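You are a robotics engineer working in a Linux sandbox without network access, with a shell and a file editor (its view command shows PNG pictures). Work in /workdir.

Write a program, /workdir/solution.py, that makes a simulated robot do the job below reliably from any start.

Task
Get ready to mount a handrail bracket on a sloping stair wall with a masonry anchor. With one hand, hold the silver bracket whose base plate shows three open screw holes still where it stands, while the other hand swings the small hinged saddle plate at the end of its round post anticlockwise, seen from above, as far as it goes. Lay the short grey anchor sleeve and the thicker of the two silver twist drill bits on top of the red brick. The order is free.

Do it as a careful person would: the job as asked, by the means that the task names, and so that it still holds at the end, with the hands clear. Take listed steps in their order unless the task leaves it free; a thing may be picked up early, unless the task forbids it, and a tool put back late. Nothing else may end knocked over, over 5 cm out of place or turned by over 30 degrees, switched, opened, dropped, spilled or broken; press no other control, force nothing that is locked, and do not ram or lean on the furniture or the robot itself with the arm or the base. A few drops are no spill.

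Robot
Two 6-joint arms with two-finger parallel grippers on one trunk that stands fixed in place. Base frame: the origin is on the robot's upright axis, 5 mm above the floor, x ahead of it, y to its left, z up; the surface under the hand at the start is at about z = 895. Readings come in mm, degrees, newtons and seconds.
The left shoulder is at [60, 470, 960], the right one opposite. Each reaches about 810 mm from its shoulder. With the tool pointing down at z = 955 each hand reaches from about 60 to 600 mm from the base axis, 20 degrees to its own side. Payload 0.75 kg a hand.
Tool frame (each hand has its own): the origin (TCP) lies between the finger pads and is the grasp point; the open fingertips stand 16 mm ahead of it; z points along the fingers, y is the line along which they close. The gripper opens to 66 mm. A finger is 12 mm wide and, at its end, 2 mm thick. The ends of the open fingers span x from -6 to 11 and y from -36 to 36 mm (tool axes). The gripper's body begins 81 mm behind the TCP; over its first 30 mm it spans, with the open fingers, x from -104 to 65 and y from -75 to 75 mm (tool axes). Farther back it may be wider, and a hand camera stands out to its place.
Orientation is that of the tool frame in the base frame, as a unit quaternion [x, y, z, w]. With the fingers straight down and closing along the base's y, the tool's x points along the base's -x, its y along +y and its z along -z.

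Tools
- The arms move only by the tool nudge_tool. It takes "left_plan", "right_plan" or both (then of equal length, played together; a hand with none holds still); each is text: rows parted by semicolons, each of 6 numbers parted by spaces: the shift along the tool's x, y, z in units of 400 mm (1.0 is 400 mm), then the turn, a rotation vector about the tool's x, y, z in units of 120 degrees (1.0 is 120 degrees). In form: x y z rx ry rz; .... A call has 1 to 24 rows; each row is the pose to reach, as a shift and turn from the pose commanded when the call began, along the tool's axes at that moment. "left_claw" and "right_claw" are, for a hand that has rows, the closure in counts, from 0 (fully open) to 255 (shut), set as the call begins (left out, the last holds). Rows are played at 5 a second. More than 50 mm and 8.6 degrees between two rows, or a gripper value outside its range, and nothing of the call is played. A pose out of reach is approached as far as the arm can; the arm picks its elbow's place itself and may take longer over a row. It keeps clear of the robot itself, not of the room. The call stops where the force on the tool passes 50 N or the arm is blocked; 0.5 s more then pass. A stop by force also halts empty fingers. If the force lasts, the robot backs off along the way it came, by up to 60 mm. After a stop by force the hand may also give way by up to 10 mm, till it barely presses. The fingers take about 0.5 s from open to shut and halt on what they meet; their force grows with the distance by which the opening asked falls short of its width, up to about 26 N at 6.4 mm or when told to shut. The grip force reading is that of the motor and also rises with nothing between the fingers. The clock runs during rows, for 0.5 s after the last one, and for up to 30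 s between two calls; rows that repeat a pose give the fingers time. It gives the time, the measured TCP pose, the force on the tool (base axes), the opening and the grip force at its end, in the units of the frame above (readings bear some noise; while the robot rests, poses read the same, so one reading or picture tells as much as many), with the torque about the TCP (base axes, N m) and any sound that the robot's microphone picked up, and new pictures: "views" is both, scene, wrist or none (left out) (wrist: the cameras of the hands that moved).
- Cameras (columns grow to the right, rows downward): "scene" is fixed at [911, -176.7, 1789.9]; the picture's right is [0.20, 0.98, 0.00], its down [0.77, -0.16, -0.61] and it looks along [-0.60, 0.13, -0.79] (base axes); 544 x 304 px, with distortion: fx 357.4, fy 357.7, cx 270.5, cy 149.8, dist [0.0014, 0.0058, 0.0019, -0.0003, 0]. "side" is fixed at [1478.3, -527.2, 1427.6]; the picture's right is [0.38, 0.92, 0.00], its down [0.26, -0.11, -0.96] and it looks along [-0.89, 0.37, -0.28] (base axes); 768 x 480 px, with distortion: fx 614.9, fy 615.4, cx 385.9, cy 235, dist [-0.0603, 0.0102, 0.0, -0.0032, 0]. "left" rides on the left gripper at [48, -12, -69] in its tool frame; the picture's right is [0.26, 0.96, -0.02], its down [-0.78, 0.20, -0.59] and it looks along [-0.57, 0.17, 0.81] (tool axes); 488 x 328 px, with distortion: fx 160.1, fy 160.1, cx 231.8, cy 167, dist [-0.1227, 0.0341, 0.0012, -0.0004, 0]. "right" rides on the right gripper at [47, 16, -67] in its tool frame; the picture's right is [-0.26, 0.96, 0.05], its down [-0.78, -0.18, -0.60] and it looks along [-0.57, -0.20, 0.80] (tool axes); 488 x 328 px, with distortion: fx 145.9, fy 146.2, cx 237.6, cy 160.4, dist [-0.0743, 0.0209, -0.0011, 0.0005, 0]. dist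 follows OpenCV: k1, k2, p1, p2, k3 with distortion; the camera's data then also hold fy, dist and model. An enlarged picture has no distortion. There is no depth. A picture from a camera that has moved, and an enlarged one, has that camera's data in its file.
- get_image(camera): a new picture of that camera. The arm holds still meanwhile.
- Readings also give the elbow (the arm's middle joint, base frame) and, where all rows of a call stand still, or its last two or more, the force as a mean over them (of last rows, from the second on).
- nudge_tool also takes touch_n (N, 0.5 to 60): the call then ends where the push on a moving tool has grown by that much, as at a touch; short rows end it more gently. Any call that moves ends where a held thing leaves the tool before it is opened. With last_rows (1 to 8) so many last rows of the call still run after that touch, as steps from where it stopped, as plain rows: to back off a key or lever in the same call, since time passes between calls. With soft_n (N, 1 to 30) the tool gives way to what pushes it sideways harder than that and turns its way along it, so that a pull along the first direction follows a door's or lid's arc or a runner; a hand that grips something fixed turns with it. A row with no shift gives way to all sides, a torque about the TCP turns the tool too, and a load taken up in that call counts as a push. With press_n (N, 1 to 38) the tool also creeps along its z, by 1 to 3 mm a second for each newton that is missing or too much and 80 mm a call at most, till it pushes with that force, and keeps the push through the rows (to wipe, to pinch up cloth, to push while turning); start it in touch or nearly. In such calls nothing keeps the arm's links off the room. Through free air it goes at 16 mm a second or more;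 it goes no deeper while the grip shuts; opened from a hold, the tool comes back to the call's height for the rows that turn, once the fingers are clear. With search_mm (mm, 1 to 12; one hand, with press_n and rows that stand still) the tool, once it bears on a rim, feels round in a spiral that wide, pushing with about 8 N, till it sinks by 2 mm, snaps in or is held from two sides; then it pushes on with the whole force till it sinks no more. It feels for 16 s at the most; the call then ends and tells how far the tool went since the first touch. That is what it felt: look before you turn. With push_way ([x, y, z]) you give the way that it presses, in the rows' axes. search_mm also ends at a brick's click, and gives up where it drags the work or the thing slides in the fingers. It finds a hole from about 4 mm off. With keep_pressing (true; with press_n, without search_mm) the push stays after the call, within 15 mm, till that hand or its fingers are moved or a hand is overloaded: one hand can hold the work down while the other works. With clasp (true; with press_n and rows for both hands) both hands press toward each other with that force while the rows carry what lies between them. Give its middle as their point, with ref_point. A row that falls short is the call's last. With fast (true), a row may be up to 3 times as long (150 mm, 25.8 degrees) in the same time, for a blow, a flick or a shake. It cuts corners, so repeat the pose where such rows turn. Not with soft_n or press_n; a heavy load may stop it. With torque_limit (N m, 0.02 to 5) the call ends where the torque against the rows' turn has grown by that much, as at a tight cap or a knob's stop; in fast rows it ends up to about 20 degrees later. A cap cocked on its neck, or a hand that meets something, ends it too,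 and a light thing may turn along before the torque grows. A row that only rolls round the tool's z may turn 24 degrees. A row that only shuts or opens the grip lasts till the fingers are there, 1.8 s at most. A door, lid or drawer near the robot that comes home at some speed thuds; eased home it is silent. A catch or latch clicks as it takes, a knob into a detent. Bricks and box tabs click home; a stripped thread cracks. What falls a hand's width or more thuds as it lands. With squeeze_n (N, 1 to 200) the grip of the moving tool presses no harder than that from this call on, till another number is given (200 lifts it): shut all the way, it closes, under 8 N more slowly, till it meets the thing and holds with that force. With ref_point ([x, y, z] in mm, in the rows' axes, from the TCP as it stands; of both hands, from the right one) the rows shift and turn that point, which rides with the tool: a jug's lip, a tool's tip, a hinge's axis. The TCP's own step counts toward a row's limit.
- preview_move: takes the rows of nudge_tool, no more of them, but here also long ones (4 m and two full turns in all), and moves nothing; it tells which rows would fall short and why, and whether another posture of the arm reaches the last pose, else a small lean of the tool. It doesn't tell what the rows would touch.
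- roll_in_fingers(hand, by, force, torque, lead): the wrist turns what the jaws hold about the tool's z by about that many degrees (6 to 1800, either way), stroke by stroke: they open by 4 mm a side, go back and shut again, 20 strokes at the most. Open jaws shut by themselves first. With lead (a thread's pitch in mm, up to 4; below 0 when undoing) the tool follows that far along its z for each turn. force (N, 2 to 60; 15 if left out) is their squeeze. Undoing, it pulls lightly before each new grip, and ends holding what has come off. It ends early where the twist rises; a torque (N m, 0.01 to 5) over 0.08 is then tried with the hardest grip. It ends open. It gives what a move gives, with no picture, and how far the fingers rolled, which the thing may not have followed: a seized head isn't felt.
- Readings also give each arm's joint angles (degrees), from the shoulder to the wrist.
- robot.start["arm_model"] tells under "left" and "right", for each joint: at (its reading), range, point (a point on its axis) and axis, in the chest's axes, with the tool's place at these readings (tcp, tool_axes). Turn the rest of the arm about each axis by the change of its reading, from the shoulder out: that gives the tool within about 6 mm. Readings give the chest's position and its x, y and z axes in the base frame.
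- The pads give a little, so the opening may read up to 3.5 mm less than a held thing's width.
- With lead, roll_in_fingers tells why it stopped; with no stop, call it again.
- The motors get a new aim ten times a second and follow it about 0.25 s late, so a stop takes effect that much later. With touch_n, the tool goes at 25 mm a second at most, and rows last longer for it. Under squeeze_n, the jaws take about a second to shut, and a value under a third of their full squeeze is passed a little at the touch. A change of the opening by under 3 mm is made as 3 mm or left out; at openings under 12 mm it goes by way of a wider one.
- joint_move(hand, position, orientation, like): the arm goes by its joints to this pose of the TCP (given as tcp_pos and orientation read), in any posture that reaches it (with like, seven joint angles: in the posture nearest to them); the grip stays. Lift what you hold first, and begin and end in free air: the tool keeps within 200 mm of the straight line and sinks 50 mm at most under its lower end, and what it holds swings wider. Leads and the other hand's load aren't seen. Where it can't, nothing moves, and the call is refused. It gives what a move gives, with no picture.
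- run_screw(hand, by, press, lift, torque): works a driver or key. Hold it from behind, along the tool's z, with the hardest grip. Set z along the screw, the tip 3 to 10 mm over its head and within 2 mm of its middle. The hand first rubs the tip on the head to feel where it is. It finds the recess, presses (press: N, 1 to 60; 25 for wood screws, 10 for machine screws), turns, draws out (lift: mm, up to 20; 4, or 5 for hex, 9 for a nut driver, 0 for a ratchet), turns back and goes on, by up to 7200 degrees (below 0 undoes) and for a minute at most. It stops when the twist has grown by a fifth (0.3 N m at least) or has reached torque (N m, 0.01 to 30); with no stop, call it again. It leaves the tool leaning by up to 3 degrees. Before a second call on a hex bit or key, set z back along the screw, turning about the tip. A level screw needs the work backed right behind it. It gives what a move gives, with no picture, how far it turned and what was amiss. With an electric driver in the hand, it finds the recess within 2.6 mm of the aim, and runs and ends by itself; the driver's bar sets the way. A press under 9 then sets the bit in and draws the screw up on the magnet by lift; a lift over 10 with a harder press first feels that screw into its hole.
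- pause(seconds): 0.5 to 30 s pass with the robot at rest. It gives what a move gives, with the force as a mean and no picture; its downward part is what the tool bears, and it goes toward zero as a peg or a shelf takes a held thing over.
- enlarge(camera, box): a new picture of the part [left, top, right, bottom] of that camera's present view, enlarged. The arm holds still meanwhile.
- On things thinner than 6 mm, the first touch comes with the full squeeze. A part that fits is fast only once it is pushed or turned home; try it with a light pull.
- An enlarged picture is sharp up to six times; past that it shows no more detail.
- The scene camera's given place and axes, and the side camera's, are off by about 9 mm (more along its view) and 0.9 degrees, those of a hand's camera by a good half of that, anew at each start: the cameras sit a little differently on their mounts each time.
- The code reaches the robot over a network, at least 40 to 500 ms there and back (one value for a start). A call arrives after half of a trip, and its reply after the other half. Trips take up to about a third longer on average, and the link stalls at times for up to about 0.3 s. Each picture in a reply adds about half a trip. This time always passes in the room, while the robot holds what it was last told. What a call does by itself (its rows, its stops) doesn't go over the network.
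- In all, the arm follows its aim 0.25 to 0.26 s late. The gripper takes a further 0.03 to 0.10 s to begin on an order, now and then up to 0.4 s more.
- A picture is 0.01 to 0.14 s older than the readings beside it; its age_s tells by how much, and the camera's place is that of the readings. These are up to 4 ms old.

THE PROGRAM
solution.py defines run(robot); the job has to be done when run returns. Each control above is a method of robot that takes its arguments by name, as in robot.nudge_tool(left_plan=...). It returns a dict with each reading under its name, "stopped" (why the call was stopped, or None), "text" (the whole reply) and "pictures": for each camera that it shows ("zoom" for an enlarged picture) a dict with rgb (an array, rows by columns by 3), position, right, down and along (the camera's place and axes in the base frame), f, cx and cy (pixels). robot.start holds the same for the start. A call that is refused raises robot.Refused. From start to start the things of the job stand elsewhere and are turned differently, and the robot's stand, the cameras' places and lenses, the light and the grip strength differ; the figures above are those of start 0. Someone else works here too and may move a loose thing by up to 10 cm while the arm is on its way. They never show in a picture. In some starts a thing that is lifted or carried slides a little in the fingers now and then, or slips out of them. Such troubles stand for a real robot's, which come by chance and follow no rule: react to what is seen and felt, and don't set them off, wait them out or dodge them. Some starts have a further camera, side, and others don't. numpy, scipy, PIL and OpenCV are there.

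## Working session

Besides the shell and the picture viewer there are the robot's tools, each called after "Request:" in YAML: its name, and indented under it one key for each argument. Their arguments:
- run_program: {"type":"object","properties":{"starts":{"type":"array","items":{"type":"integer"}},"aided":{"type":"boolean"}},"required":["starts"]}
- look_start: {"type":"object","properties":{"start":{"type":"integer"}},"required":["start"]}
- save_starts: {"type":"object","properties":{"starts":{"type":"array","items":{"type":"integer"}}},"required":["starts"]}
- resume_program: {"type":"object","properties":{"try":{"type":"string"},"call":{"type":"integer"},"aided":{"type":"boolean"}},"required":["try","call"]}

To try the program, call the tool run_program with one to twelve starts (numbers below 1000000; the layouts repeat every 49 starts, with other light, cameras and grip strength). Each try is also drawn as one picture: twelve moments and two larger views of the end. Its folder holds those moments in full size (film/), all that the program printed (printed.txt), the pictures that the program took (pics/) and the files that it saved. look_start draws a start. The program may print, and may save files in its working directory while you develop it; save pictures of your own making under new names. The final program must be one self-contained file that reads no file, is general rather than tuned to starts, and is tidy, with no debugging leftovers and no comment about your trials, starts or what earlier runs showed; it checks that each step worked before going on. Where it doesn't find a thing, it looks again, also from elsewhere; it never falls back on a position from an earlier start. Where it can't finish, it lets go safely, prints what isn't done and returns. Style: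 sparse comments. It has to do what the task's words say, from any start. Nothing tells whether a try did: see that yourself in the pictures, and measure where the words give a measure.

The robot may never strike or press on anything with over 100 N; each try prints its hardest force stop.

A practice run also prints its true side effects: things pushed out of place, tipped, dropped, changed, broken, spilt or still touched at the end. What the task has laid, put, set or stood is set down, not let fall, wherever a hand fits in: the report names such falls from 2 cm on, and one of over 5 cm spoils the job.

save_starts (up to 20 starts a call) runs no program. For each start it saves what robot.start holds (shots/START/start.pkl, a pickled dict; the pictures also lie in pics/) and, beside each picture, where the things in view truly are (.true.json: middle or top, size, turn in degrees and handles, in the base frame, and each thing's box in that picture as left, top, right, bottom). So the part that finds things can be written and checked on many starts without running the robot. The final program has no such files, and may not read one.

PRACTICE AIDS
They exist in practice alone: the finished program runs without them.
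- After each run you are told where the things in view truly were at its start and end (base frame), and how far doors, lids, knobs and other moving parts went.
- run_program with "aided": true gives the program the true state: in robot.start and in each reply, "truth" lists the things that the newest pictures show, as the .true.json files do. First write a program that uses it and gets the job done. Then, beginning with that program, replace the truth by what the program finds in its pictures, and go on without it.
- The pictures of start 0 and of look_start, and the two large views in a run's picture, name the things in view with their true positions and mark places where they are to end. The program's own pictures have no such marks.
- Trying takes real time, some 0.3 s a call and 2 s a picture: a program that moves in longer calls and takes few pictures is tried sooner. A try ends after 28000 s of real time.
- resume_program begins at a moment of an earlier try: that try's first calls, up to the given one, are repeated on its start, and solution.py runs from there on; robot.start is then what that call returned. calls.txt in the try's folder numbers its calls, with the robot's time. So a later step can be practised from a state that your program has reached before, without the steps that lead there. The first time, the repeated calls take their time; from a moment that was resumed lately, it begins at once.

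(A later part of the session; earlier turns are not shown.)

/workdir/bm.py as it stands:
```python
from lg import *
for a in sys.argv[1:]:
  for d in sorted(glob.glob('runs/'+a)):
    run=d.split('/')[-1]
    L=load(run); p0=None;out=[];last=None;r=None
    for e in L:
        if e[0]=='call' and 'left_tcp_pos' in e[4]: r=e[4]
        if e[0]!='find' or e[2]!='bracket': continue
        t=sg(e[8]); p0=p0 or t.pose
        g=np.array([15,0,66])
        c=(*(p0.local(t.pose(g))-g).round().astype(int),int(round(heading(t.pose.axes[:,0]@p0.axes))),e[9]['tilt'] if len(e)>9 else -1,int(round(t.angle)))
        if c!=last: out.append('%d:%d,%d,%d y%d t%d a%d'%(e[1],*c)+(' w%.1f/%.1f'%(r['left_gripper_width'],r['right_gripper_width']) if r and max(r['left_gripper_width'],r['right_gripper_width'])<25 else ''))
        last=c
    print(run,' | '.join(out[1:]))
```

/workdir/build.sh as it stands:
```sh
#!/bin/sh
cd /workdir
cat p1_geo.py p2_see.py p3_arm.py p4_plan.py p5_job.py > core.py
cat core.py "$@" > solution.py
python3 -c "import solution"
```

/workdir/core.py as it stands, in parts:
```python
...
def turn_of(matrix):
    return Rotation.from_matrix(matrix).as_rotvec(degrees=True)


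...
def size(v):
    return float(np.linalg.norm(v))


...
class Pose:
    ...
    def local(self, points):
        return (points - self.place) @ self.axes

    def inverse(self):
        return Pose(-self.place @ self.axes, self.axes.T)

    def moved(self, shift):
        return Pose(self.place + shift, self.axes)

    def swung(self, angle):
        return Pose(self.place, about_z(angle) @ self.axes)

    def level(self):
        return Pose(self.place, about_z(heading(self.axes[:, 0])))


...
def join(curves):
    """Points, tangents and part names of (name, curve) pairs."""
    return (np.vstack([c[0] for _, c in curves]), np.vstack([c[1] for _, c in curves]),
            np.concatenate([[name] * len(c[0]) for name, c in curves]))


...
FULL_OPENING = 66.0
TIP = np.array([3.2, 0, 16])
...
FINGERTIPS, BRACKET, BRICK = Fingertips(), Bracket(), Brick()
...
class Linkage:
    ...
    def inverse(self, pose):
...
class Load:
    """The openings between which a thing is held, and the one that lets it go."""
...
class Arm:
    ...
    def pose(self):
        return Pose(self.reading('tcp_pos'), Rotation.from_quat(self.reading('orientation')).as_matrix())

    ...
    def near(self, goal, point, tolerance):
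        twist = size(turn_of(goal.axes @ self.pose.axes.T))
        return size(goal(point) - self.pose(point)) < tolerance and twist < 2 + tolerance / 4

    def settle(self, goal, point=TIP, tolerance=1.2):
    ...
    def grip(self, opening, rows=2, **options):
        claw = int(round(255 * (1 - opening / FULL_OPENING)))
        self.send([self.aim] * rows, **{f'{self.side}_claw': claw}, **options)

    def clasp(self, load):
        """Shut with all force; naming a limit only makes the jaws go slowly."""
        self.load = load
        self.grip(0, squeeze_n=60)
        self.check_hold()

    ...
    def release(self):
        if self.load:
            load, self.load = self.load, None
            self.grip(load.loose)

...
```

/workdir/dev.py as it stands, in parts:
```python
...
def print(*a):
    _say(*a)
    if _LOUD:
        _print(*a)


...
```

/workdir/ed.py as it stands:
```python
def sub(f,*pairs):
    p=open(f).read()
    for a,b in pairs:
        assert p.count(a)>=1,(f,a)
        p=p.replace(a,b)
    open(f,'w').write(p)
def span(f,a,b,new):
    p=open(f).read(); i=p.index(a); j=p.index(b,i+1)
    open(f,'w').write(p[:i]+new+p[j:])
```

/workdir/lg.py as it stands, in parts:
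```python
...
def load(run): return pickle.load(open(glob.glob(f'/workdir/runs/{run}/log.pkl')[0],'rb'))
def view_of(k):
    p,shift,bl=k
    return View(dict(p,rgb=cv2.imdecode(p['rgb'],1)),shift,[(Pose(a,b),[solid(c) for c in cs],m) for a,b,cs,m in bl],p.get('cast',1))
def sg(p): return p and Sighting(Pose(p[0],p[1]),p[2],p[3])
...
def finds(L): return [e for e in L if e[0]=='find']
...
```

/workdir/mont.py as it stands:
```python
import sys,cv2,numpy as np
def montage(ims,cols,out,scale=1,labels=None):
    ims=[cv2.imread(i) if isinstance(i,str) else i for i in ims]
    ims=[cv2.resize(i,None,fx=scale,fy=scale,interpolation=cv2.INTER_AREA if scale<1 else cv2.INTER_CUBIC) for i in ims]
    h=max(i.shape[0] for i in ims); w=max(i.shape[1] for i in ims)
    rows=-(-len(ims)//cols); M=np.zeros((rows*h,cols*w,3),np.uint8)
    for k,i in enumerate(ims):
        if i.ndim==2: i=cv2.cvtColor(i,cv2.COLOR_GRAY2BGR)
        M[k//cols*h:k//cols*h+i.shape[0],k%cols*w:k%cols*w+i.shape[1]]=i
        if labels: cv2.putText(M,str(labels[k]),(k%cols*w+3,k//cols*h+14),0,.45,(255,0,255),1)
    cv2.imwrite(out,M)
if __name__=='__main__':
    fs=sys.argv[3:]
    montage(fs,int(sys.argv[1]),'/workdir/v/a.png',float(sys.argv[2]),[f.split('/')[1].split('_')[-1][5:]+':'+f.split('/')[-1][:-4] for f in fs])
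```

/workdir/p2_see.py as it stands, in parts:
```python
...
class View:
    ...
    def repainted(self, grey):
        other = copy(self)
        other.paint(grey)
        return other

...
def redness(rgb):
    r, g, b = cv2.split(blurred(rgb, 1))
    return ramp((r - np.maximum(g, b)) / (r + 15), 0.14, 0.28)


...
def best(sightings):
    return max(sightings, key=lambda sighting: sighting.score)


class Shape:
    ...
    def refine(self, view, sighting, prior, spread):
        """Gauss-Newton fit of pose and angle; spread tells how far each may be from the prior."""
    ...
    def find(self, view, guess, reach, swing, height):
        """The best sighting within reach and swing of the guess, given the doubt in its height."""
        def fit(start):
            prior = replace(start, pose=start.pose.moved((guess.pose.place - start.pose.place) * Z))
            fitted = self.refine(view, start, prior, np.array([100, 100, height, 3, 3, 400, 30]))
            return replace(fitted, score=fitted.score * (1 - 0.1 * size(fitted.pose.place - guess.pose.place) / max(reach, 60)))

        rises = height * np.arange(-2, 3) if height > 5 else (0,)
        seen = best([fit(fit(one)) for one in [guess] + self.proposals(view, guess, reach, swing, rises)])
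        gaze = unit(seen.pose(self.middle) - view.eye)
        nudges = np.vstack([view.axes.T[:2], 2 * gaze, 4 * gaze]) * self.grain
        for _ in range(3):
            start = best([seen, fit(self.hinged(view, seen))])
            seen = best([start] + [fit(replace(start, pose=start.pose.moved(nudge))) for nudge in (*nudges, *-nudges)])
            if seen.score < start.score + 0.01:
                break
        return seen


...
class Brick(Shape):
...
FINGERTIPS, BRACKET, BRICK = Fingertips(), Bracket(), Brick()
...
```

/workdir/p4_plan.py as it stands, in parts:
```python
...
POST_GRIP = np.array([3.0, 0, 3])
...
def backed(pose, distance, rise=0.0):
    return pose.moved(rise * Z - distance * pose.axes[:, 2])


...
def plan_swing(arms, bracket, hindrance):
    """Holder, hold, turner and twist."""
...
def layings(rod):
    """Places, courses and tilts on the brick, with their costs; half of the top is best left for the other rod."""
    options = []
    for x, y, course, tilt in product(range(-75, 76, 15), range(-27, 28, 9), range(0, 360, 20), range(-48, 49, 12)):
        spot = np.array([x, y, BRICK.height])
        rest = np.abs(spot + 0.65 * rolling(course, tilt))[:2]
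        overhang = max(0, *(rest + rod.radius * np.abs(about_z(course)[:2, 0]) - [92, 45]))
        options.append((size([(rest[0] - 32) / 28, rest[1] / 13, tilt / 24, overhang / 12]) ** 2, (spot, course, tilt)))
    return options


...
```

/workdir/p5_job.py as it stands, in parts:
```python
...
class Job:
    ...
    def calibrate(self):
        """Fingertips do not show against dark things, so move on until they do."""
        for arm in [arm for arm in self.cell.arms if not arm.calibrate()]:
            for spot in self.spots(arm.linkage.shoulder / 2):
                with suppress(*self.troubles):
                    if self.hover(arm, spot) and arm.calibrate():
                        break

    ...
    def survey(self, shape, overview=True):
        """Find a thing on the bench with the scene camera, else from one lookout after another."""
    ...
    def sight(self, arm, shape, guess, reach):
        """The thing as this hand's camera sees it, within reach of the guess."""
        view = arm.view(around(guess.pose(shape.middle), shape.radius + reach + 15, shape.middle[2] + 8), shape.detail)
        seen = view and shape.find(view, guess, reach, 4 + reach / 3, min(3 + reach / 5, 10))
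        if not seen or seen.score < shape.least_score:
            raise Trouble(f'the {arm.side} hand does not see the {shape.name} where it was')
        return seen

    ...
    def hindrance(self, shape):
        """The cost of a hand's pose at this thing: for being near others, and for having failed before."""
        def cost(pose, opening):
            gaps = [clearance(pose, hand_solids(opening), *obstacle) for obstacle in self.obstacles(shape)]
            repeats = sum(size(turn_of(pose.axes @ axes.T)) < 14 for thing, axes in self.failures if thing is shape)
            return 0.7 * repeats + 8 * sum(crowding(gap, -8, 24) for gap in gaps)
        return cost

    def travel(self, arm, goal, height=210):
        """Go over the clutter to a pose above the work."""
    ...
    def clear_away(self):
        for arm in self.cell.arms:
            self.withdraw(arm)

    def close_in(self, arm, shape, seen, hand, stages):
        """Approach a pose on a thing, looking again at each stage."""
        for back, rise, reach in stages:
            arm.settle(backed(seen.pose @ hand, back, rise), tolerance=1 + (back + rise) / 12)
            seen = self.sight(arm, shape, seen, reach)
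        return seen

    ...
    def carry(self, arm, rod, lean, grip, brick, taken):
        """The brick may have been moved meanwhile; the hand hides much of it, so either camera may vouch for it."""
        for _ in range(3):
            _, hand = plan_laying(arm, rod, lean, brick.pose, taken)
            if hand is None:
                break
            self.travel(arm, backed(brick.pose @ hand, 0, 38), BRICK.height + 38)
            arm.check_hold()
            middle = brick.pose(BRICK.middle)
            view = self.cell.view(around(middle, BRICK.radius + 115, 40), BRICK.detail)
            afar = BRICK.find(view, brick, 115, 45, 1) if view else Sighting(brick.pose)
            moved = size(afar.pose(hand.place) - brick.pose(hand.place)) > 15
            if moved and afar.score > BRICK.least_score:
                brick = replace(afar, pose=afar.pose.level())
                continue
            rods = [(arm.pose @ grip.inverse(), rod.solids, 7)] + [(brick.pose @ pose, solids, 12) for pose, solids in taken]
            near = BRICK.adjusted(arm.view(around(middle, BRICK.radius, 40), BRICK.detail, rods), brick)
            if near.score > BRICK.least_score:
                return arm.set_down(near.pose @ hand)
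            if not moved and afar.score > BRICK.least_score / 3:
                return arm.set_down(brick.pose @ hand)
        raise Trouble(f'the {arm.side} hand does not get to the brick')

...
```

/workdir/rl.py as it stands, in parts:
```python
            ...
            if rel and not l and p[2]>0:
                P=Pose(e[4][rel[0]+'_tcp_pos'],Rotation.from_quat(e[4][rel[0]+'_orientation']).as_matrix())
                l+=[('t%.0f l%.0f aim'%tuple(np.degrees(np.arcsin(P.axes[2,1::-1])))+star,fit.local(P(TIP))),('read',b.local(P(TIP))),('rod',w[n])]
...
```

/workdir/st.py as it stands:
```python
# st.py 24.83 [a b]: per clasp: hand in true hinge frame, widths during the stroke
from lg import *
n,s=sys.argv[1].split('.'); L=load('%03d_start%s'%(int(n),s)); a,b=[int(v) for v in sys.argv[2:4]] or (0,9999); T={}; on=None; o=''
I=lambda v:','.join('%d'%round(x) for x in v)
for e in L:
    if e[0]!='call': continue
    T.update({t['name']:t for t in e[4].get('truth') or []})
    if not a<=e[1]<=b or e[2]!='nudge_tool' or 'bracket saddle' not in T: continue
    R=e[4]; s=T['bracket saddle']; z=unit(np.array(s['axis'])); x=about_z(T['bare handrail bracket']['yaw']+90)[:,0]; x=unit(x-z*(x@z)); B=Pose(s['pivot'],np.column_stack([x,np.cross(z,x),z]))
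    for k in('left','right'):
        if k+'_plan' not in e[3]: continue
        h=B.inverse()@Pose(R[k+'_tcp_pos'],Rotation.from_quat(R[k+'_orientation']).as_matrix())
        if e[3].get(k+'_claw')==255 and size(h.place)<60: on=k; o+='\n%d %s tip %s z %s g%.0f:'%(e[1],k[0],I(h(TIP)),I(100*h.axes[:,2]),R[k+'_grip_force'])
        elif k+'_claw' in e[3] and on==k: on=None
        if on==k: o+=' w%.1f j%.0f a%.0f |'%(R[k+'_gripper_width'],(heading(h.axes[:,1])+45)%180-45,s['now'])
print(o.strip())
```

Request:
run_program:
  starts: [58,65,73,76,82,84]
  aided: true

```text
start 58: the program ran to its end; ended at 361 s after 283 calls; force stops 0; side effects: none; picture: runs/027_start58/film.png
truly, at the start (base frame, mm): bare handrail bracket middle [458.0, 111.0, 941.0], turned 120.0 degrees; bracket saddle middle [401.0, 77.0, 970.0], turned to -0.0 degrees (shut -40.0, open 40.0); lead anchor middle [570.0, 209.0, 909.0], turned -122.0 degrees; brick middle [703.0, 161.0, 937.0], turned -94.0 degrees; thick masonry bit middle [596.0, 180.0, 908.0], turned -38.0 degrees; drill speed slider middle [482.0, -434.0, 1147.0], slid to 0.0 (shut 0.0, open 12.0); hammer drill middle [489.0, -432.0, 1045.0], turned 106.0 degrees; drill direction switch middle [504.0, -428.0, 1084.0], slid to -0.0 (shut -5.0, open 5.0); drill trigger middle [522.0, -423.0, 1066.0], slid to -0.0 (shut 0.0, open 8.0); drill mode collar middle [545.0, -417.0, 1114.0], turned to 45.0 degrees (shut 0.0, open 90.0); drill chuck middle [576.0, -408.0, 1114.0], turned to 0.0 degrees (shut 0.0, open 150.0); battery pack middle [511.0, -426.0, 929.0], turned 106.0 degrees; safety goggles middle [437.0, -629.0, 938.0], turned 100.0 degrees; pointed pan-head screw middle [570.0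, 255.0, 908.0], turned 19.0 degrees; pack release button middle [567.0, -410.0, 924.0], turned to -0.0 degrees (shut 0.0, open 12.0); machine screw middle [626.0, 18.0, 908.0], turned 77.0 degrees
truly, at the end (base frame, mm): bare handrail bracket middle [456.0, 116.0, 941.0], turned 125.0 degrees; bracket saddle middle [404.0, 76.0, 970.0], turned to 40.0 degrees (shut -40.0, open 40.0); lead anchor middle [694.0, 220.0, 974.0], turned -41.0 degrees; brick middle [701.0, 163.0, 937.0], turned -93.0 degrees; thick masonry bit middle [704.0, 182.0, 973.0], turned 138.0 degrees; drill speed slider middle [482.0, -434.0, 1147.0], slid to 0.0 (shut 0.0, open 12.0); hammer drill middle [489.0, -432.0, 1045.0], turned 106.0 degrees; drill direction switch middle [504.0, -428.0, 1084.0], slid to -0.0 (shut -5.0, open 5.0); drill trigger middle [522.0, -423.0, 1066.0], slid to -0.0 (shut 0.0, open 8.0); drill mode collar middle [545.0, -417.0, 1114.0], turned to 45.0 degrees (shut 0.0, open 90.0); drill chuck middle [576.0, -408.0, 1114.0], turned to 0.0 degrees (shut 0.0, open 150.0); battery pack middle [511.0, -426.0, 929.0], turned 106.0 degrees; pack release button middle [567.0, -410.0, 924.0], turned to -0.0 degrees (shut 0.0, open 12.0)
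truly, parts that move: bracket saddle turns from -40 (shut) to 40 (open) degrees: -0 at the start, -0 to 40 on the way, 40 at the end; drill speed slider slides from 0 (shut) to 12 (open) mm: 0 at the start, 0 to 0 on the way, 0 at the end; drill direction switch slides from -5 (shut) to 5 (open) mm: -0 at the start, -0 to -0 on the way, -0 at the end; drill trigger slides from 0 (shut) to 8 (open) mm: -0 at the start, -0 to -0 on the way, -0 at the end; drill mode collar turns from 0 (shut) to 90 (open) degrees: 45 at the start, 45 to 45 on the way, 45 at the end; drill chuck turns from 0 (shut) to 150 (open) degrees: 0 at the start, 0 to 0 on the way, 0 at the end; pack release button turns from 0 (shut) to 12 (open) degrees: -0 at the start, -0 to -0 on the way, -0 at the end

start 65: the program ran to its end; ended at 458 s after 336 calls; force stops 0; side effects: none; picture: runs/027_start65/film.png
truly, at the start (base frame, mm): bare handrail bracket middle [402.0, -89.0, 933.0], turned 116.0 degrees; bracket saddle middle [342.0, -118.0, 962.0], turned to -0.0 degrees (shut -40.0, open 40.0); lead anchor middle [485.0, 55.0, 901.0], turned -113.0 degrees; brick middle [630.0, 114.0, 929.0], turned 112.0 degrees; thick masonry bit middle [515.0, 30.0, 900.0], turned -29.0 degrees; pointed pan-head screw middle [478.0, 100.0, 901.0], turned 28.0 degrees; machine screw middle [562.0, -149.0, 900.0], turned 67.0 degrees; machine screw middle [569.0, -125.0, 900.0], turned 86.0 degrees; concrete screw middle [567.0, -252.0, 901.0], turned -68.0 degrees; concrete screw middle [569.0, -261.0, 901.0], turned -64.0 degrees; concrete screw middle [568.0, -270.0, 901.0], turned -60.0 degrees
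truly, at the end (base frame, mm): bare handrail bracket middle [402.0, -88.0, 933.0], turned 121.0 degrees; bracket saddle middle [348.0, -124.0, 962.0], turned to 40.0 degrees (shut -40.0, open 40.0); lead anchor middle [597.0, 185.0, 966.0], turned -97.0 degrees; brick middle [627.0, 116.0, 929.0], turned 112.0 degrees; thick masonry bit middle [607.0, 119.0, 965.0], turned -5.0 degrees; drill speed slider middle [514.0, -584.0, 1139.0], slid to 0.0 (shut 0.0, open 12.0); blow-out pump middle [365.0, 499.0, 917.0], turned -175.0 degrees; hammer drill middle [519.0, -589.0, 1037.0], turned 43.0 degrees; drill mode collar middle [558.0, -631.0, 1106.0], turned to 45.0 degrees (shut 0.0, open 90.0)
truly, parts that move: bracket saddle turns from -40 (shut) to 40 (open) degrees: -0 at the start, -0 to 40 on the way, 40 at the end; drill speed slider slides from 0 (shut) to 12 (open) mm: 0 at the start, 0 to 0 on the way, 0 at the end; drill mode collar turns from 0 (shut) to 90 (open) degrees: 45 at the start, 45 to 45 on the way, 45 at the end

start 73: the program ran to its end; ended at 319 s after 291 calls; force stops 0; side effects: none; picture: runs/027_start73/film.png
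truly, at the start (base frame, mm): bare handrail bracket middle [367.0, 56.0, 930.0], turned -117.0 degrees; bracket saddle middle [426.0, 26.0, 959.0], turned to -0.0 degrees (shut -40.0, open 40.0); lead anchor middle [480.0, 177.0, 898.0], turned -113.0 degrees; brick middle [615.0, 165.0, 926.0], turned -84.0 degrees; thick masonry bit middle [510.0, 152.0, 897.0], turned -29.0 degrees; pointed pan-head screw middle [472.0, 222.0, 897.0], turned 29.0 degrees; machine screw middle [560.0, -26.0, 897.0], turned 68.0 degrees; machine screw middle [566.0, -2.0, 897.0], turned 86.0 degrees; concrete screw middle [566.0, -129.0, 898.0], turned -67.0 degrees; concrete screw middle [568.0, -138.0, 898.0], turned -63.0 degrees; concrete screw middle [567.0, -147.0, 898.0], turned -59.0 degrees; thin masonry bit middle [577.0, -249.0, 896.0], turned -59.0 degrees; drill chuck middle [561.0, -380.0, 1103.0], turned to 0.0 degrees (shut 0.0, open 150.0); drill mode collar middle [546.0, -410.0, 1103.0], turned to 45.0 degrees (shut 0.0, open 90.0); bracket cover plate middle [676.0, -115.0, 897.0], turned 10.0 degrees
truly, at the end (base frame, mm): bare handrail bracket middle [361.0, 55.0, 930.0], turned -109.0 degrees; bracket saddle middle [424.0, 36.0, 959.0], turned to 40.0 degrees (shut -40.0, open 40.0); lead anchor middle [622.0, 121.0, 963.0], turned -154.0 degrees; brick middle [613.0, 164.0, 926.0], turned -84.0 degrees; thick masonry bit middle [612.0, 191.0, 962.0], turned -55.0 degrees; drill speed slider middle [516.0, -467.0, 1136.0], slid to 0.0 (shut 0.0, open 12.0); drill mode collar middle [546.0, -410.0, 1103.0], turned to 45.0 degrees (shut 0.0, open 90.0); hammer drill middle [520.0, -461.0, 1034.0], turned 153.0 degrees; drill chuck middle [561.0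, -380.0, 1103.0], turned to 0.0 degrees (shut 0.0, open 150.0); pointed pan-head screw middle [473.0, 223.0, 897.0], turned 30.0 degrees; battery pack middle [530.0, -441.0, 918.0], turned 153.0 degrees; pack release button middle [557.0, -389.0, 913.0], turned to -0.0 degrees (shut 0.0, open 12.0); blow-out pump middle [355.0, 620.0, 914.0], turned -174.0 degrees
truly, parts that move: bracket saddle turns from -40 (shut) to 40 (open) degrees: -0 at the start, -0 to 40 on the way, 40 at the end; drill chuck turns from 0 (shut) to 150 (open) degrees: 0 at the start, 0 to 0 on the way, 0 at the end; drill mode collar turns from 0 (shut) to 90 (open) degrees: 45 at the start, 45 to 45 on the way, 45 at the end; drill speed slider slides from 0 (shut) to 12 (open) mm: 0 at the start, 0 to 0 on the way, 0 at the end; drill trigger slides from 0 (shut) to 8 (open) mm: -0 at the start, -0 to -0 on the way, -0 at the end; pack release button turns from 0 (shut) to 12 (open) degrees: -0 at the start, -0 to -0 on the way, -0 at the end

start 76: the program ran to its end; ended at 358 s after 322 calls; force stops 0; side effects: none; picture: runs/027_start76/film.png
truly, at the start (base frame, mm): bare handrail bracket middle [387.0, -21.0, 927.0], turned 146.0 degrees; bracket saddle middle [350.0, -75.0, 956.0], turned to -0.0 degrees (shut -40.0, open 40.0); lead anchor middle [473.0, 68.0, 895.0], turned -113.0 degrees; brick middle [624.0, 61.0, 923.0], turned 103.0 degrees; thick masonry bit middle [503.0, 44.0, 894.0], turned -28.0 degrees; pointed pan-head screw middle [465.0, 114.0, 895.0], turned 29.0 degrees; machine screw middle [554.0, -134.0, 894.0], turned 68.0 degrees; machine screw middle [560.0, -110.0, 894.0], turned 87.0 degrees; concrete screw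 middle [560.0, -237.0, 895.0], turned -67.0 degrees; concrete screw middle [562.0, -246.0, 895.0], turned -63.0 degrees; concrete screw middle [561.0, -255.0, 895.0], turned -59.0 degrees; blow-out pump middle [346.0, 511.0, 911.0], turned -174.0 degrees
truly, at the end (base frame, mm): bare handrail bracket middle [388.0, -17.0, 927.0], turned 148.0 degrees; bracket saddle middle [357.0, -74.0, 956.0], turned to 40.0 degrees (shut -40.0, open 40.0); lead anchor middle [621.0, 100.0, 960.0], turned -149.0 degrees; brick middle [625.0, 61.0, 923.0], turned 103.0 degrees; thick masonry bit middle [643.0, 31.0, 959.0], turned 61.0 degrees; drill speed slider middle [506.0, -561.0, 1134.0], slid to 0.0 (shut 0.0, open 12.0); blow-out pump middle [346.0, 511.0, 911.0], turned -174.0 degrees; hammer drill middle [512.0, -565.0, 1031.0], turned 56.0 degrees; drill trigger middle [540.0, -584.0, 1053.0], slid to -0.0 (shut 0.0, open 8.0); drill mode collar middle [560.0, -597.0, 1100.0], turned to 45.0 degrees (shut 0.0, open 90.0); concrete screw middle [561.0, -255.0, 895.0], turned -59.0 degrees; pointed pan-head screw middle [467.0, 119.0, 895.0], turned 37.0 degrees; concrete screw middle [562.0, -246.0, 895.0], turned -63.0 degrees; concrete screw middle [560.0, -237.0, 895.0], turned -67.0 degrees; thin masonry bit middle [571.0, -357.0, 893.0], turned -59.0 degrees; hole brush middle [454.0, 544.0, 899.0], turned -173.0 degrees
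truly, parts that move: bracket saddle turns from -40 (shut) to 40 (open) degrees: -0 at the start, -0.3 to 40 on the way, 40 at the end; drill speed slider slides from 0 (shut) to 12 (open) mm: 0 at the start, 0 to 0 on the way, 0 at the end; drill trigger slides from 0 (shut) to 8 (open) mm: -0 at the start, -0 to -0 on the way, -0 at the end; drill mode collar turns from 0 (shut) to 90 (open) degrees: 45 at the start, 45 to 45 on the way, 45 at the end

start 82: the program ran to its end; ended at 407 s after 424 calls; force stops 0; side effects: none; picture: runs/027_start82/film.png
truly, at the start (base frame, mm): bare handrail bracket middle [367.0, 124.0, 936.0], turned -128.0 degrees; bracket saddle middle [419.0, 82.0, 965.0], turned to -0.0 degrees (shut -40.0, open 40.0); lead anchor middle [513.0, 251.0, 903.0], turned -122.0 degrees; brick middle [653.0, 241.0, 931.0], turned 72.0 degrees; thick masonry bit middle [539.0, 222.0, 903.0], turned -38.0 degrees; drill speed slider middle [437.0, -383.0, 1142.0], slid to 0.0 (shut 0.0, open 12.0); hammer drill middle [442.0, -389.0, 1039.0], turned 43.0 degrees; drill direction switch middle [452.0, -400.0, 1079.0], slid to -0.0 (shut -5.0, open 5.0); drill mode collar middle [481.0, -431.0, 1109.0], turned to 45.0 degrees (shut 0.0, open 90.0); drill trigger middle [465.0, -413.0, 1061.0], slid to -0.0 (shut 0.0, open 8.0); drill chuck middle [503.0, -455.0, 1109.0], turned to 0.0 degrees (shut 0.0, open 150.0); safety goggles middle [374.0, -586.0, 933.0], turned 99.0 degrees; pointed pan-head screw middle [513.0, 297.0, 903.0], turned 19.0 degrees; battery pack middle [457.0, -405.0, 924.0], turned 43.0 degrees; machine screw middle [568.0, 60.0, 903.0], turned 77.0 degrees; machine screw middle [557.0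, 37.0, 903.0], turned 58.0 degrees
truly, at the end (base frame, mm): bare handrail bracket middle [366.0, 122.0, 936.0], turned -126.0 degrees; bracket saddle middle [421.0, 87.0, 965.0], turned to 40.0 degrees (shut -40.0, open 40.0); lead anchor middle [644.0, 192.0, 968.0], turned -154.0 degrees; brick middle [649.0, 239.0, 931.0], turned 72.0 degrees; thick masonry bit middle [664.0, 271.0, 968.0], turned -160.0 degrees; drill speed slider middle [437.0, -383.0, 1142.0], slid to 0.0 (shut 0.0, open 12.0); hammer drill middle [442.0, -389.0, 1039.0], turned 43.0 degrees; drill direction switch middle [452.0, -400.0, 1079.0], slid to -0.0 (shut -5.0, open 5.0); drill mode collar middle [481.0, -431.0, 1109.0], turned to 45.0 degrees (shut 0.0, open 90.0); drill trigger middle [465.0, -413.0, 1061.0], slid to -0.0 (shut 0.0, open 8.0); drill chuck middle [503.0, -455.0, 1109.0], turned to 0.0 degrees (shut 0.0, open 150.0); battery pack middle [457.0, -405.0, 924.0], turned 43.0 degrees; safety goggles middle [374.0, -586.0, 933.0], turned 99.0 degrees; pointed pan-head screw middle [513.0, 298.0, 903.0], turned 20.0 degrees; thin masonry bit middle [536.0, -185.0, 901.0], turned -69.0 degrees
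truly, parts that move: bracket saddle turns from -40 (shut) to 40 (open) degrees: -0 at the start, -0 to 40 on the way, 40 at the end; drill speed slider slides from 0 (shut) to 12 (open) mm: 0 at the start, 0 to 0 on the way, 0 at the end; drill direction switch slides from -5 (shut) to 5 (open) mm: -0 at the start, -0 to -0 on the way, -0 at the end; drill mode collar turns from 0 (shut) to 90 (open) degrees: 45 at the start, 45 to 45 on the way, 45 at the end; drill trigger slides from 0 (shut) to 8 (open) mm: -0 at the start, -0 to -0 on the way, -0 at the end; drill chuck turns from 0 (shut) to 150 (open) degrees: 0 at the start, 0 to 0 on the way, 0 at the end
anchor sleeve: the fingertips do not come down on the bench

start 84: the program ran to its end; ended at 817 s after 941 calls; force stops 0; side effects: none; picture: runs/027_start84/film.png
truly, at the start (base frame, mm): bare handrail bracket middle [369.0, 146.0, 933.0], turned -124.0 degrees; bracket saddle middle [424.0, 108.0, 962.0], turned to -0.0 degrees (shut -40.0, open 40.0); lead anchor middle [452.0, 230.0, 901.0], turned -115.0 degrees; brick middle [608.0, 233.0, 929.0], turned 105.0 degrees; thick masonry bit middle [481.0, 204.0, 900.0], turned -31.0 degrees; drill speed slider middle [448.0, -413.0, 1139.0], slid to 0.0 (shut 0.0, open 12.0); hammer drill middle [455.0, -416.0, 1037.0], turned 68.0 degrees; drill direction switch middle [469.0, -421.0, 1077.0], slid to -0.0 (shut -5.0, open 5.0); drill trigger middle [486.0, -428.0, 1059.0], slid to -0.0 (shut 0.0, open 8.0); drill mode collar middle [508.0, -437.0, 1106.0], turned to 45.0 degrees (shut 0.0, open 90.0); drill chuck middle [539.0, -449.0, 1106.0], turned to 0.0 degrees (shut 0.0, open 150.0); pointed pan-head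 screw middle [446.0, 276.0, 901.0], turned 26.0 degrees; battery pack middle [476.0, -424.0, 921.0], turned 68.0 degrees; safety goggles middle [418.0, -618.0, 933.0], turned 106.0 degrees; pack release button middle [530.0, -446.0, 916.0], turned to -0.0 degrees (shut 0.0, open 12.0); machine screw middle [530.0, 47.0, 900.0], turned 84.0 degrees
truly, at the end (base frame, mm): bare handrail bracket middle [368.0, 162.0, 933.0], turned -115.0 degrees; bracket saddle middle [428.0, 137.0, 962.0], turned to 40.0 degrees (shut -40.0, open 40.0); lead anchor middle [469.0, 254.0, 901.0], turned 67.0 degrees; brick middle [608.0, 233.0, 929.0], turned 105.0 degrees; thick masonry bit middle [611.0, 234.0, 965.0], turned -24.0 degrees; drill speed slider middle [448.0, -413.0, 1139.0], slid to 0.0 (shut 0.0, open 12.0); hammer drill middle [455.0, -416.0, 1037.0], turned 68.0 degrees; drill direction switch middle [469.0, -421.0, 1077.0], slid to -0.0 (shut -5.0, open 5.0); drill mode collar middle [508.0, -437.0, 1106.0], turned to 45.0 degrees (shut 0.0, open 90.0); drill trigger middle [486.0, -428.0, 1059.0], slid to -0.0 (shut 0.0, open 8.0); drill chuck middle [539.0, -449.0, 1106.0], turned to 0.0 degrees (shut 0.0, open 150.0); pointed pan-head screw middle [449.0, 307.0, 901.0], turned 53.0 degrees; battery pack middle [476.0, -424.0, 921.0], turned 68.0 degrees; pack release button middle [530.0, -446.0, 916.0], turned to -0.0 degrees (shut 0.0, open 12.0); safety goggles middle [418.0, -618.0, 933.0], turned 106.0 degrees; thin masonry bit middle [529.0, -200.0, 899.0], turned -62.0 degrees
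truly, parts that move: bracket saddle turns from -40 (shut) to 40 (open) degrees: -0 at the start, -0 to 40 on the way, 40 at the end; drill speed slider slides from 0 (shut) to 12 (open) mm: 0 at the start, 0 to 0 on the way, 0 at the end; drill direction switch slides from -5 (shut) to 5 (open) mm: -0 at the start, -0 to -0 on the way, -0 at the end; drill trigger slides from 0 (shut) to 8 (open) mm: -0 at the start, -0 to -0 on the way, -0 at the end; drill mode collar turns from 0 (shut) to 90 (open) degrees: 45 at the start, 45 to 45 on the way, 45 at the end; drill chuck turns from 0 (shut) to 150 (open) degrees: 0 at the start, 0 to 0 on the way, 0 at the end; pack release button turns from 0 (shut) to 12 (open) degrees: -0 at the start, -0 to -0 on the way, -0 at the end
anchor sleeve: the left hand does not get to the brick
anchor sleeve: the left hand does not get to the brick
anchor sleeve: the left hand does not get to the brick
anchor sleeve: the left hand does not get to the brick
anchor sleeve: the left hand does not get to the brick
anchor sleeve: the left hand does not get to the brick
Not done: the anchor sleeve is not on the brick
```

```bash
cd /workdir; python3 rl.py '027*'; for s in 58 65 73 76 82 84; do grep -h -B1 'brick\*' runs/027_start$s/dev.txt | grep -v '^--' | sed 's/ a0\/0.*//; s/brick//; s/  */ /g' | head -6 | tr '\n' '|'; echo; done; python3 bm.py '027*'
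```

```text
027 58  bit t-48 l-5 aim*:43,18,8 read:30,12,10 rod:32,13,5 end:19,-2,4
027 58 chor t39 l25 aim*:62,22,14 read:56,17,14 rod:62,16,8 end:57,10,5
027 65  bit t37 l-11 aim:32,9,-13 read:18,12,-3 rod:13,24,4 end:9,18,4
027 65 chor t12 l23 aim*:72,-17,1 read:83,-7,-1 rod:75,2,6
027 73  bit t-25 l-9 aim*:31,0,8 read:28,-1,8 rod:29,0,5 end:26,-2,4
027 73 chor t-22 l29 aim*:-43,-5,12 read:-41,-4,10 rod:-45,1,6 end:-43,-6,5
027 76  bit t-45 l28 aim*:-53,21,17 read:-57,20,5 rod:-64,18,10 end:-33,-10,4
027 76 chor t-16 l32 aim*:40,4,19 read:38,1,3 rod:39,-5,5
027 82  bit t-26 l16 aim*:30,0,10 read:29,-4,9 rod:31,1,6 end:34,-3,5
027 82 chor t-12 l28 aim*:-44,-2,9 read:-44,-5,6 rod:-49,-7,6 end:-45,-10,6
027 84  bit t-23 l4 aim*:27,-1,10 read:0,-3,0 rod:1,-1,6 end:0,-3,4
027 84 chor
145 s0.89 d[ 4 -16 -2] y0|146 * s0.65 d[ 3 -14 2] y-1|251 s0.96 d[ 4 -16 -3] y0|252 * s0.72 d[ 1 -6 0] y-2|
162 s0.96 d[ 3 -21 10] y-1|163 * s0.45 d[3 2 7] y4|296 s0.76 d[ 3 -23 10] y-1|297 * s0.79 d[-8 7 -2] y4|
133 s0.98 d[ 3 9 -1] y0|134 * s0.96 d[ 0 -2 0] y0|249 s0.98 d[ 4 8 -1] y0|250 * s0.96 d[-2 -1 -2] y0|
174 s0.95 d[ 6 -3 -11] y1|175 * s0.76 d[ 1 -3 -11] y1|290 s0.97 d[ 5 -3 -11] y1|291 * s0.73 d[ 1 -2 -16] y-4|
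162 s0.86 d[-5 -6 -5] y2|163 * s0.89 d[ 3 -4 -2] y1|384 s0.88 d[-9 -4 -5] y2|385 * s0.60 d[-1 -2 -4] y1|
196 s0.81 d[ 11 -25 -7] y-1|197 * s0.72 d[ 7 -26 -10] y-3|
027_start58 31:1,-2,0 y0 t0 a0 | 55:0,-4,0 y5 t2 a40 | 67:-1,-6,0 y5 t0 a40
027_start65 36:0,0,0 y1 t0 a0 | 42:0,0,0 y1 t1 a0 | 59:0,-2,0 y4 t2 a40 | 71:0,0,0 y5 t0 a40
027_start73 45:-2,-3,-2 y6 t6 a34 | 64:-2,-3,-2 y8 t6 a40 | 76:-5,-2,0 y8 t0 a40
027_start76 28:0,0,1 y0 t0 a0 | 40:0,0,0 y0 t0 a0 | 54:0,-1,0 y4 t0 a40 | 58:0,0,0 y3 t0 a40 | 69:0,0,-1 y2 t2 a40 | 84:-3,0,0 y2 t0 a40
027_start82 28:1,-1,0 y0 t0 a0 | 52:1,-2,-1 y3 t0 a40 | 69:1,-1,0 y2 t0 a40
027_start84 35:0,1,0 y1 t0 a0 | 57:-1,-3,0 y7 t9 a25 | 73:-3,-3,0 y7 t9 a25 | 79:-3,-3,1 y7 t9 a25 | 93:-4,-3,1 y7 t13 a40 | 106:-10,15,0 y9 t0 a40
```

```bash
cd /workdir && grep -m2 -B14 'does not' runs/027_start84/dev.txt | sed 's/ a0\/0.*//; s/  */ /g' | head -16; python3 st.py 27.84 | cut -c1-200;  python3 st.py 27.73 | cut -c1-200
```

```text
196 brick s0.81 d[ 11 -25 -7] y-1
197 brick* s0.72 d[ 7 -26 -10] y-3
223 brick s0.83 d[ 12 -24 -6] y-1
227 ill bit s0.98 d[ 6 -28 -6] y-1
228 brick s0.83 d[ 12 -24 -6] y-1
232 sleeve s0.42 d[ 6 -24 -7] y1
242 sleeve s1.00 d[ 1 13 -7] y-4
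246 sleeve s1.00 d[ 1 8 -7] y-5
249 sleeve s0.98 d[ 3 6 -7] y-5
251 sleeve s0.97 d[ 3 5 -7] y-5
278 sleeve s1.00 d[1 6 0] y-5
311 brick s0.83 d[ 12 -24 -7] y-1
313 brick s0.83 d[ 12 -24 -7] y-1
314 brick s0.83 d[ 12 -24 -7] y-1
anchor sleeve: the left hand does not get to the brick
344 brick s0.83 d[ 12 -24 -6] y-1
30 r tip -19,7,-14 z 43,75,-50 g34: w14.9 j83 a0 | w14.9 j83 a0 |
49 l tip 6,6,5 z -19,-73,-66 g33: w3.0 j9 a2 | w3.2 j17 a8 | w3.2 j27 a18 | w3.5 j36 a25 | w3.4 j40 a25 |
67 l tip 7,7,9 z -17,-68,-72 g33: w1.1 j22 a25 | w1.8 j29 a25 | w0.0 j41 a25 |
85 l tip 6,7,7 z -16,-68,-72 g33: w1.4 j22 a25 | w1.8 j29 a29 | w1.8 j40 a39 | w2.6 j47 a40 | w0.0 j51 a40 |
20 r tip -33,10,-10 z 38,75,-55 g33: w13.0 j87 a-0 | w13.0 j87 a0 |
38 l tip 10,7,19 z -6,-86,-51 g33: w2.1 j16 a12 | w1.8 j23 a22 | w1.8 j34 a30 | w1.8 j37 a34 |
57 l tip 10,8,21 z 12,-81,-58 g33: w1.3 j34 a34 | w1.3 j42 a40 | w2.3 j50 a40 | w2.6 j51 a40 |
```

```bash
cd /workdir && python3 - <<'E'
from ed import *
sub('p2_see.py',("np.array([100, 100, height, 3, 3, 400, 30])","np.array([100, 100, height, slope, slope, 400, 30])"),
("        rises = height * np.arange(-2, 3) if height > 5 else (0,)\n","        slope, rises = min(height, 3), height * np.arange(-2, 3) if height > 5 else (0,)\n"))
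sub('p5_job.py',("size(afar.pose(hand.place) - brick","size(afar.pose.level()(hand.place) - brick"))
E
./build.sh dev.py; cat > t36.py <<'E'
# Brick.adjusted variants: error of the predicted rod place in the brick frame, also from disturbed guesses
from lg import *
D=[]
for d in sorted(sum([glob.glob('runs/'+a) for a in sys.argv[1:]],[])):
    T={}; cur=None
    for e in load(d[5:]):
        if e[0]=='find' and e[2]=='brick' and not e[5]: cur=e
        if e[0]!='call': continue
        rel=[s for s in('left','right') if 190<e[3].get(s+"_claw",0)<225]
        if rel and cur:
            tip=Pose(e[4][rel[0]+'_tcp_pos'],Rotation.from_quat(e[4][rel[0]+'_orientation']).as_matrix())(TIP)
            rod=min((np.array(T[n]['centre']) for n in('thick masonry bit','lead anchor')),key=lambda p:size(p-tip)); g=sg(cur[4]); t=sg(cur[8]).pose
            if t.axes[:,0]@g.pose.axes[:,0]<0: t=t.swung(180)
            D.append((d[6:8]+'.'+d[14:]+':%d'%cur[1],view_of(cur[3]),g,tip,t.local(rod))); cur=None
        T.update({t['name']:t for t in e[4].get('truth') or []})
def adj(view,guess,xs,ys,sp,k):
    starts=[replace(guess,pose=guess.pose@Pose([x,y,z])) for x in xs for y in ys for z in(0,-10,10)]
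    fits=[BRICK.refine(view,s,guess,np.array(sp)) for s in starts]
    return best([replace(f,score=f.score-(size(guess.pose.local(f.pose(BRICK.middle))-BRICK.middle)/k)**2) for f in fits])
for args in (((0,),(0,-14,14),[6,12,6,2,2,5,1],55),((0,-22,22),(0,-14,14),[15,12,6,2,2,5,1],90),((0,-22,22),(0,-14,14),[15,12,4,1,1,3,1],90)):
    o=[];E=[]
    for n,v,g,tip,true in D:
        f=adj(v.repainted(200*redness(v.rgb)),g,*args); e=(f.pose.local(tip)-true)[:2]; E.append(e); o.append('%.2f:%d,%d'%(f.score,*e.round()))
    print(np.sqrt(np.mean(np.square(E),0)).round(1),*o)
E=[(g.pose.local(tip)-true)[:2] for n,v,g,tip,true in D]; print('scene',np.sqrt(np.mean(np.square(E),0)).round(1),*['%d,%d'%tuple(e.round()) for e in E])
E
python3 t36.py '02[67]*'
```

```text
[9.4 4.5] 0.59:15,0 0.43:-3,3 0.75:-4,1 0.56:-5,1 0.43:-3,-8 0.59:4,-6 0.65:12,5 0.72:1,3 0.45:-11,7 0.79:-1,10 0.96:1,0 0.96:1,-1 0.76:4,2 0.73:-7,-4 0.89:0,-1 0.60:-6,-5 0.72:29,0
[11.6  4.5] 0.67:24,0 0.56:-3,3 0.78:-3,1 0.56:-5,1 0.44:-2,-8 0.61:4,-6 0.68:-3,4 0.74:2,3 0.59:-30,8 0.91:-1,10 0.98:1,0 0.98:1,-1 0.77:4,2 0.74:-7,-4 0.91:0,-1 0.61:-6,-5 0.73:26,0
[12.   4.8] 0.67:24,0 0.57:-3,3 0.78:-3,1 0.56:-5,2 0.44:-2,-8 0.61:4,-6 0.67:9,5 0.76:0,3 0.55:-32,8 0.80:-1,11 0.98:0,0 0.98:1,-2 0.76:6,2 0.77:-1,-5 0.91:0,-1 0.61:-6,-5 0.73:25,0
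scene [12.9  8.4] 23,-13 14,-15 0,-5 -4,0 -3,-4 6,-4 16,5 12,6 -17,15 -19,15 8,-4 -4,2 10,8 -3,-10 3,-7 -10,-2 25,5
```

```bash
cd /workdir && cat > t37.py <<'E'
# scene error at the brick: unaligned (true height), aligned, and the laying hand's own offset
from lg import *
A=[]
for d in sorted(sum([glob.glob('runs/'+a) for a in sys.argv[1:]],[])):
    L=load(d[5:]); B=[e for e in finds(L) if e[2]=='brick' and e[5] and e[5][2]==1 and e[7][3]>.5]; T={}; offs=[]; last=0
    if not B: continue
    e=B[-1]; sh=e[3][1]; eye=np.array(e[3][0]['position']); p=e[7][0]-sh; t=e[8][0]; u=eye+(p-eye)*(t[2]-eye[2])/(p[2]-eye[2])
    for c in L:
        if c[0]!='call': continue
        rel=[s for s in('left','right') if 190<c[3].get(s+"_claw",0)<225]
        if rel and c[1]>last+3:
            tip=Pose(c[4][rel[0]+'_tcp_pos'],Rotation.from_quat(c[4][rel[0]+'_orientation']).as_matrix())(TIP); last=c[1]
            rod=min((np.array(T[n]['centre']) for n in('thick masonry bit','lead anchor')),key=lambda p:size(p-tip))
            if rod[2]>t[2]+50: offs.append(tip-rod)
        T.update({t['name']:t for t in c[4].get('truth') or []})
    for o in offs: A.append(np.r_[(u-t-o)[:2],(e[7][0]-t-o)[:2]])
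A=np.array(A)
for k in(0,.3,.5,.7,1): E=(1-k)*A[:,:2]+k*A[:,2:]; print(k,np.sqrt((E**2).mean(0)).round(1),np.abs(E).max(0).round())
E
python3 t37.py '02[3467]*'
```

```text
0 [10.8 17.5] [37. 35.]
0.3 [ 7.9 14.2] [25. 32.]
0.5 [ 6.6 12.5] [18. 30.]
0.7 [ 6.2 11.4] [16. 28.]
1 [ 7.6 11.2] [19. 26.]
```

```bash
cd /workdir && cat > sj.py <<'E'
# sj.py 27.84 a b : both hands' motion since call a in the first bracket frame: shift | roll,pitch,yaw ; elbow
from lg import *
n,s=sys.argv[1].split('.'); L=load('%03d_start%s'%(int(n),s)); a,b=map(int,sys.argv[2:4]); B=sg([e for e in finds(L) if e[2]=='bracket'][0][8]).pose; P0={}
I=lambda v:','.join('%d'%round(x) for x in v)
for e in L:
    if e[0]=='call' and a<=e[1]<=b and e[2]=='nudge_tool':
        o=str(e[1])
        for k in('left','right'):
            R=e[4]; P=B.inverse()@Pose(R[k+'_tcp_pos'],Rotation.from_quat(R[k+'_orientation']).as_matrix()); p=P0.setdefault(k,P)
            o+=' %s %s|%s e%.0f w%.1f  '%(k[0],I(P(TIP)-p(TIP)),I(turn_of(P.axes@p.axes.T)),R[k+'_joint angles'][3],R[k+'_gripper_width'])
        print(o)
E
python3 sj.py 27.84 48 55; python3 sj.py 27.84 84 91; python3 sj.py 27.73 37 43;  python3 st.py 27.58 | tail -1; python3 sj.py 27.58 44 66 | sed -n '1,9p;$p'
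```

```text
48 l 0,0,0|0,0,0 e56 w28.0   r 0,0,0|0,0,0 e57 w14.9  
49 l 1,2,0|0,0,0 e56 w3.0   r -1,0,1|0,-1,0 e57 w13.0  
50 l 0,2,0|0,-1,9 e66 w3.2   r -1,0,1|0,-1,0 e57 w13.0  
51 l -1,1,0|0,-1,19 e76 w3.2   r -1,0,1|0,-1,0 e57 w13.0  
52 l -1,1,0|0,-1,28 e84 w3.5   r -1,0,1|0,-1,0 e57 w13.0  
53 l -1,3,2|0,-1,32 e86 w3.4   r -1,0,0|0,-1,0 e57 w13.0  
54 l -1,3,2|0,0,33 e86 w28.3   r -1,0,0|0,-1,0 e57 w13.0  
55 l -4,15,20|0,0,33 e84 w28.3   r -1,0,0|0,-1,0 e57 w13.0  
84 l 0,0,0|0,0,0 e56 w28.0   r 0,0,0|0,0,0 e57 w12.8  
85 l 0,1,0|0,0,0 e56 w1.4   r -1,0,0|0,0,0 e57 w12.8  
86 l 0,1,-1|1,-2,9 e66 w1.8   r 0,0,0|0,0,0 e57 w12.6  
87 l -1,1,-2|2,-3,19 e76 w1.8   r 0,0,0|0,0,0 e57 w12.6  
88 l -1,1,0|2,-4,28 e83 w2.6   r -1,0,0|0,0,0 e57 w12.6  
89 l 0,4,5|3,-4,32 e84 w0.0   r -1,0,0|0,0,0 e57 w12.5  
90 l 0,4,5|3,-4,32 e84 w28.0   r -1,0,0|0,0,0 e57 w12.5  
91 l -4,12,23|3,-3,32 e82 w28.0   r -1,0,0|0,0,0 e57 w12.5  
37 l 0,0,0|0,0,0 e59 w28.1   r 0,0,0|0,0,0 e89 w13.0  
38 l 1,4,1|0,0,0 e59 w2.1   r 0,0,0|0,0,0 e89 w12.7  
39 l 2,6,0|0,0,9 e70 w1.8   r 1,-1,0|0,0,0 e89 w12.7  
40 l 0,8,0|0,1,19 e80 w1.8   r -1,0,0|0,0,0 e89 w12.7  
41 l -1,9,-1|1,1,24 e84 w1.8   r -1,0,0|0,0,0 e89 w12.7  
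42 l -2,4,0|0,2,23 e84 w27.8   r -1,0,0|0,0,0 e89 w12.5  
43 l -8,15,17|0,2,23 e84 w27.8   r -1,0,0|0,0,0 e89 w12.5  
45 r tip 3,5,6 z -54,-3,-84 g23: w2.3 j2 a0 | w2.2 j11 a8 | w2.2 j20 a17 | w2.2 j29 a26 | w2.2 j39 a36 | w2.3 j44 a40 | w2.5 j45 a40 |
44 l 0,0,0|0,0,0 e62 w15.0   r 0,0,0|0,0,0 e48 w28.0  
45 l 0,0,0|0,0,0 e62 w15.0   r 0,0,0|0,0,0 e48 w2.3  
46 l -1,0,0|0,0,0 e62 w15.1   r 0,0,-2|0,-1,9 e52 w2.2  
47 l -1,0,0|0,0,0 e62 w15.0   r 0,0,-3|0,-2,18 e53 w2.2  
48 l -1,0,0|0,0,0 e62 w15.0   r 1,1,-4|0,-2,28 e54 w2.2  
49 l 1,1,2|0,-1,0 e62 w15.0   r 4,2,-3|-1,-3,38 e52 w2.2  
50 l -2,0,2|0,-1,1 e62 w15.2   r 0,3,-4|-1,-4,46 e46 w2.3  
51 l -2,0,2|-1,-1,1 e62 w15.3   r 1,4,-4|0,-3,49 e45 w2.5  
52 l -1,-1,0|0,0,0 e62 w15.3   r -2,7,-3|0,-3,50 e45 w28.5  
66 l 32,-304,236|5,54,-52 e78 w66.0   r 341,269,226|-25,-27,-83 e77 w66.0  
```

```bash
cd /workdir && python3 - <<'E'
from ed import *
sub('p5_job.py',("if near.score > BRICK.least_score:","if near.score > 0.7 * BRICK.least_score:"))
sub('p4_plan.py',("range(-75, 76, 15)","range(-64, 65, 16)"))
E
cat > x_depth.py <<'E'


def _work(self):
    self.calibrate(); self.clear_away()
    self.survey(BRICK)
    bracket = self.survey(BRACKET)
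    holder, hold, turner, twist = plan_swing(self.cell.arms, bracket, self.hindrance(BRACKET))
    self.travel(holder, backed(bracket.pose @ hold, 50, 45))
    seen = self.sight(holder, BRACKET, bracket, 65)
    seen = self.close_in(holder, BRACKET, seen, hold, [(34, 16, 15), (12, 2, 8)])
    o = []
    for back in (10, 7, 4, 2, 0, -3, -6, -10, -15):
        h = backed(hold, back).moved(4 * X)
        seen = self.close_in(holder, BRACKET, seen, h, [(0, 0, 6)])
        holder.settle(seen.pose @ h, POST_GRIP, 0.8)
        p = holder.pose.local(seen.pose(hold(POST_GRIP) + 4 * X))
        with suppress(Trouble):
            holder.clasp(Load(7, 19, FULL_OPENING))
        w = holder.opening
        holder.grip(0, 4)
        o.append('z%.0f:%.1f/%.1f' % (p[2], w, holder.opening))
        holder.release()
    print(np.round(hold.axes[:, 2], 2), *o)
    return []
Job.work = _work
E
./build.sh dev.py x_depth.py
```

```text
(no output)
```

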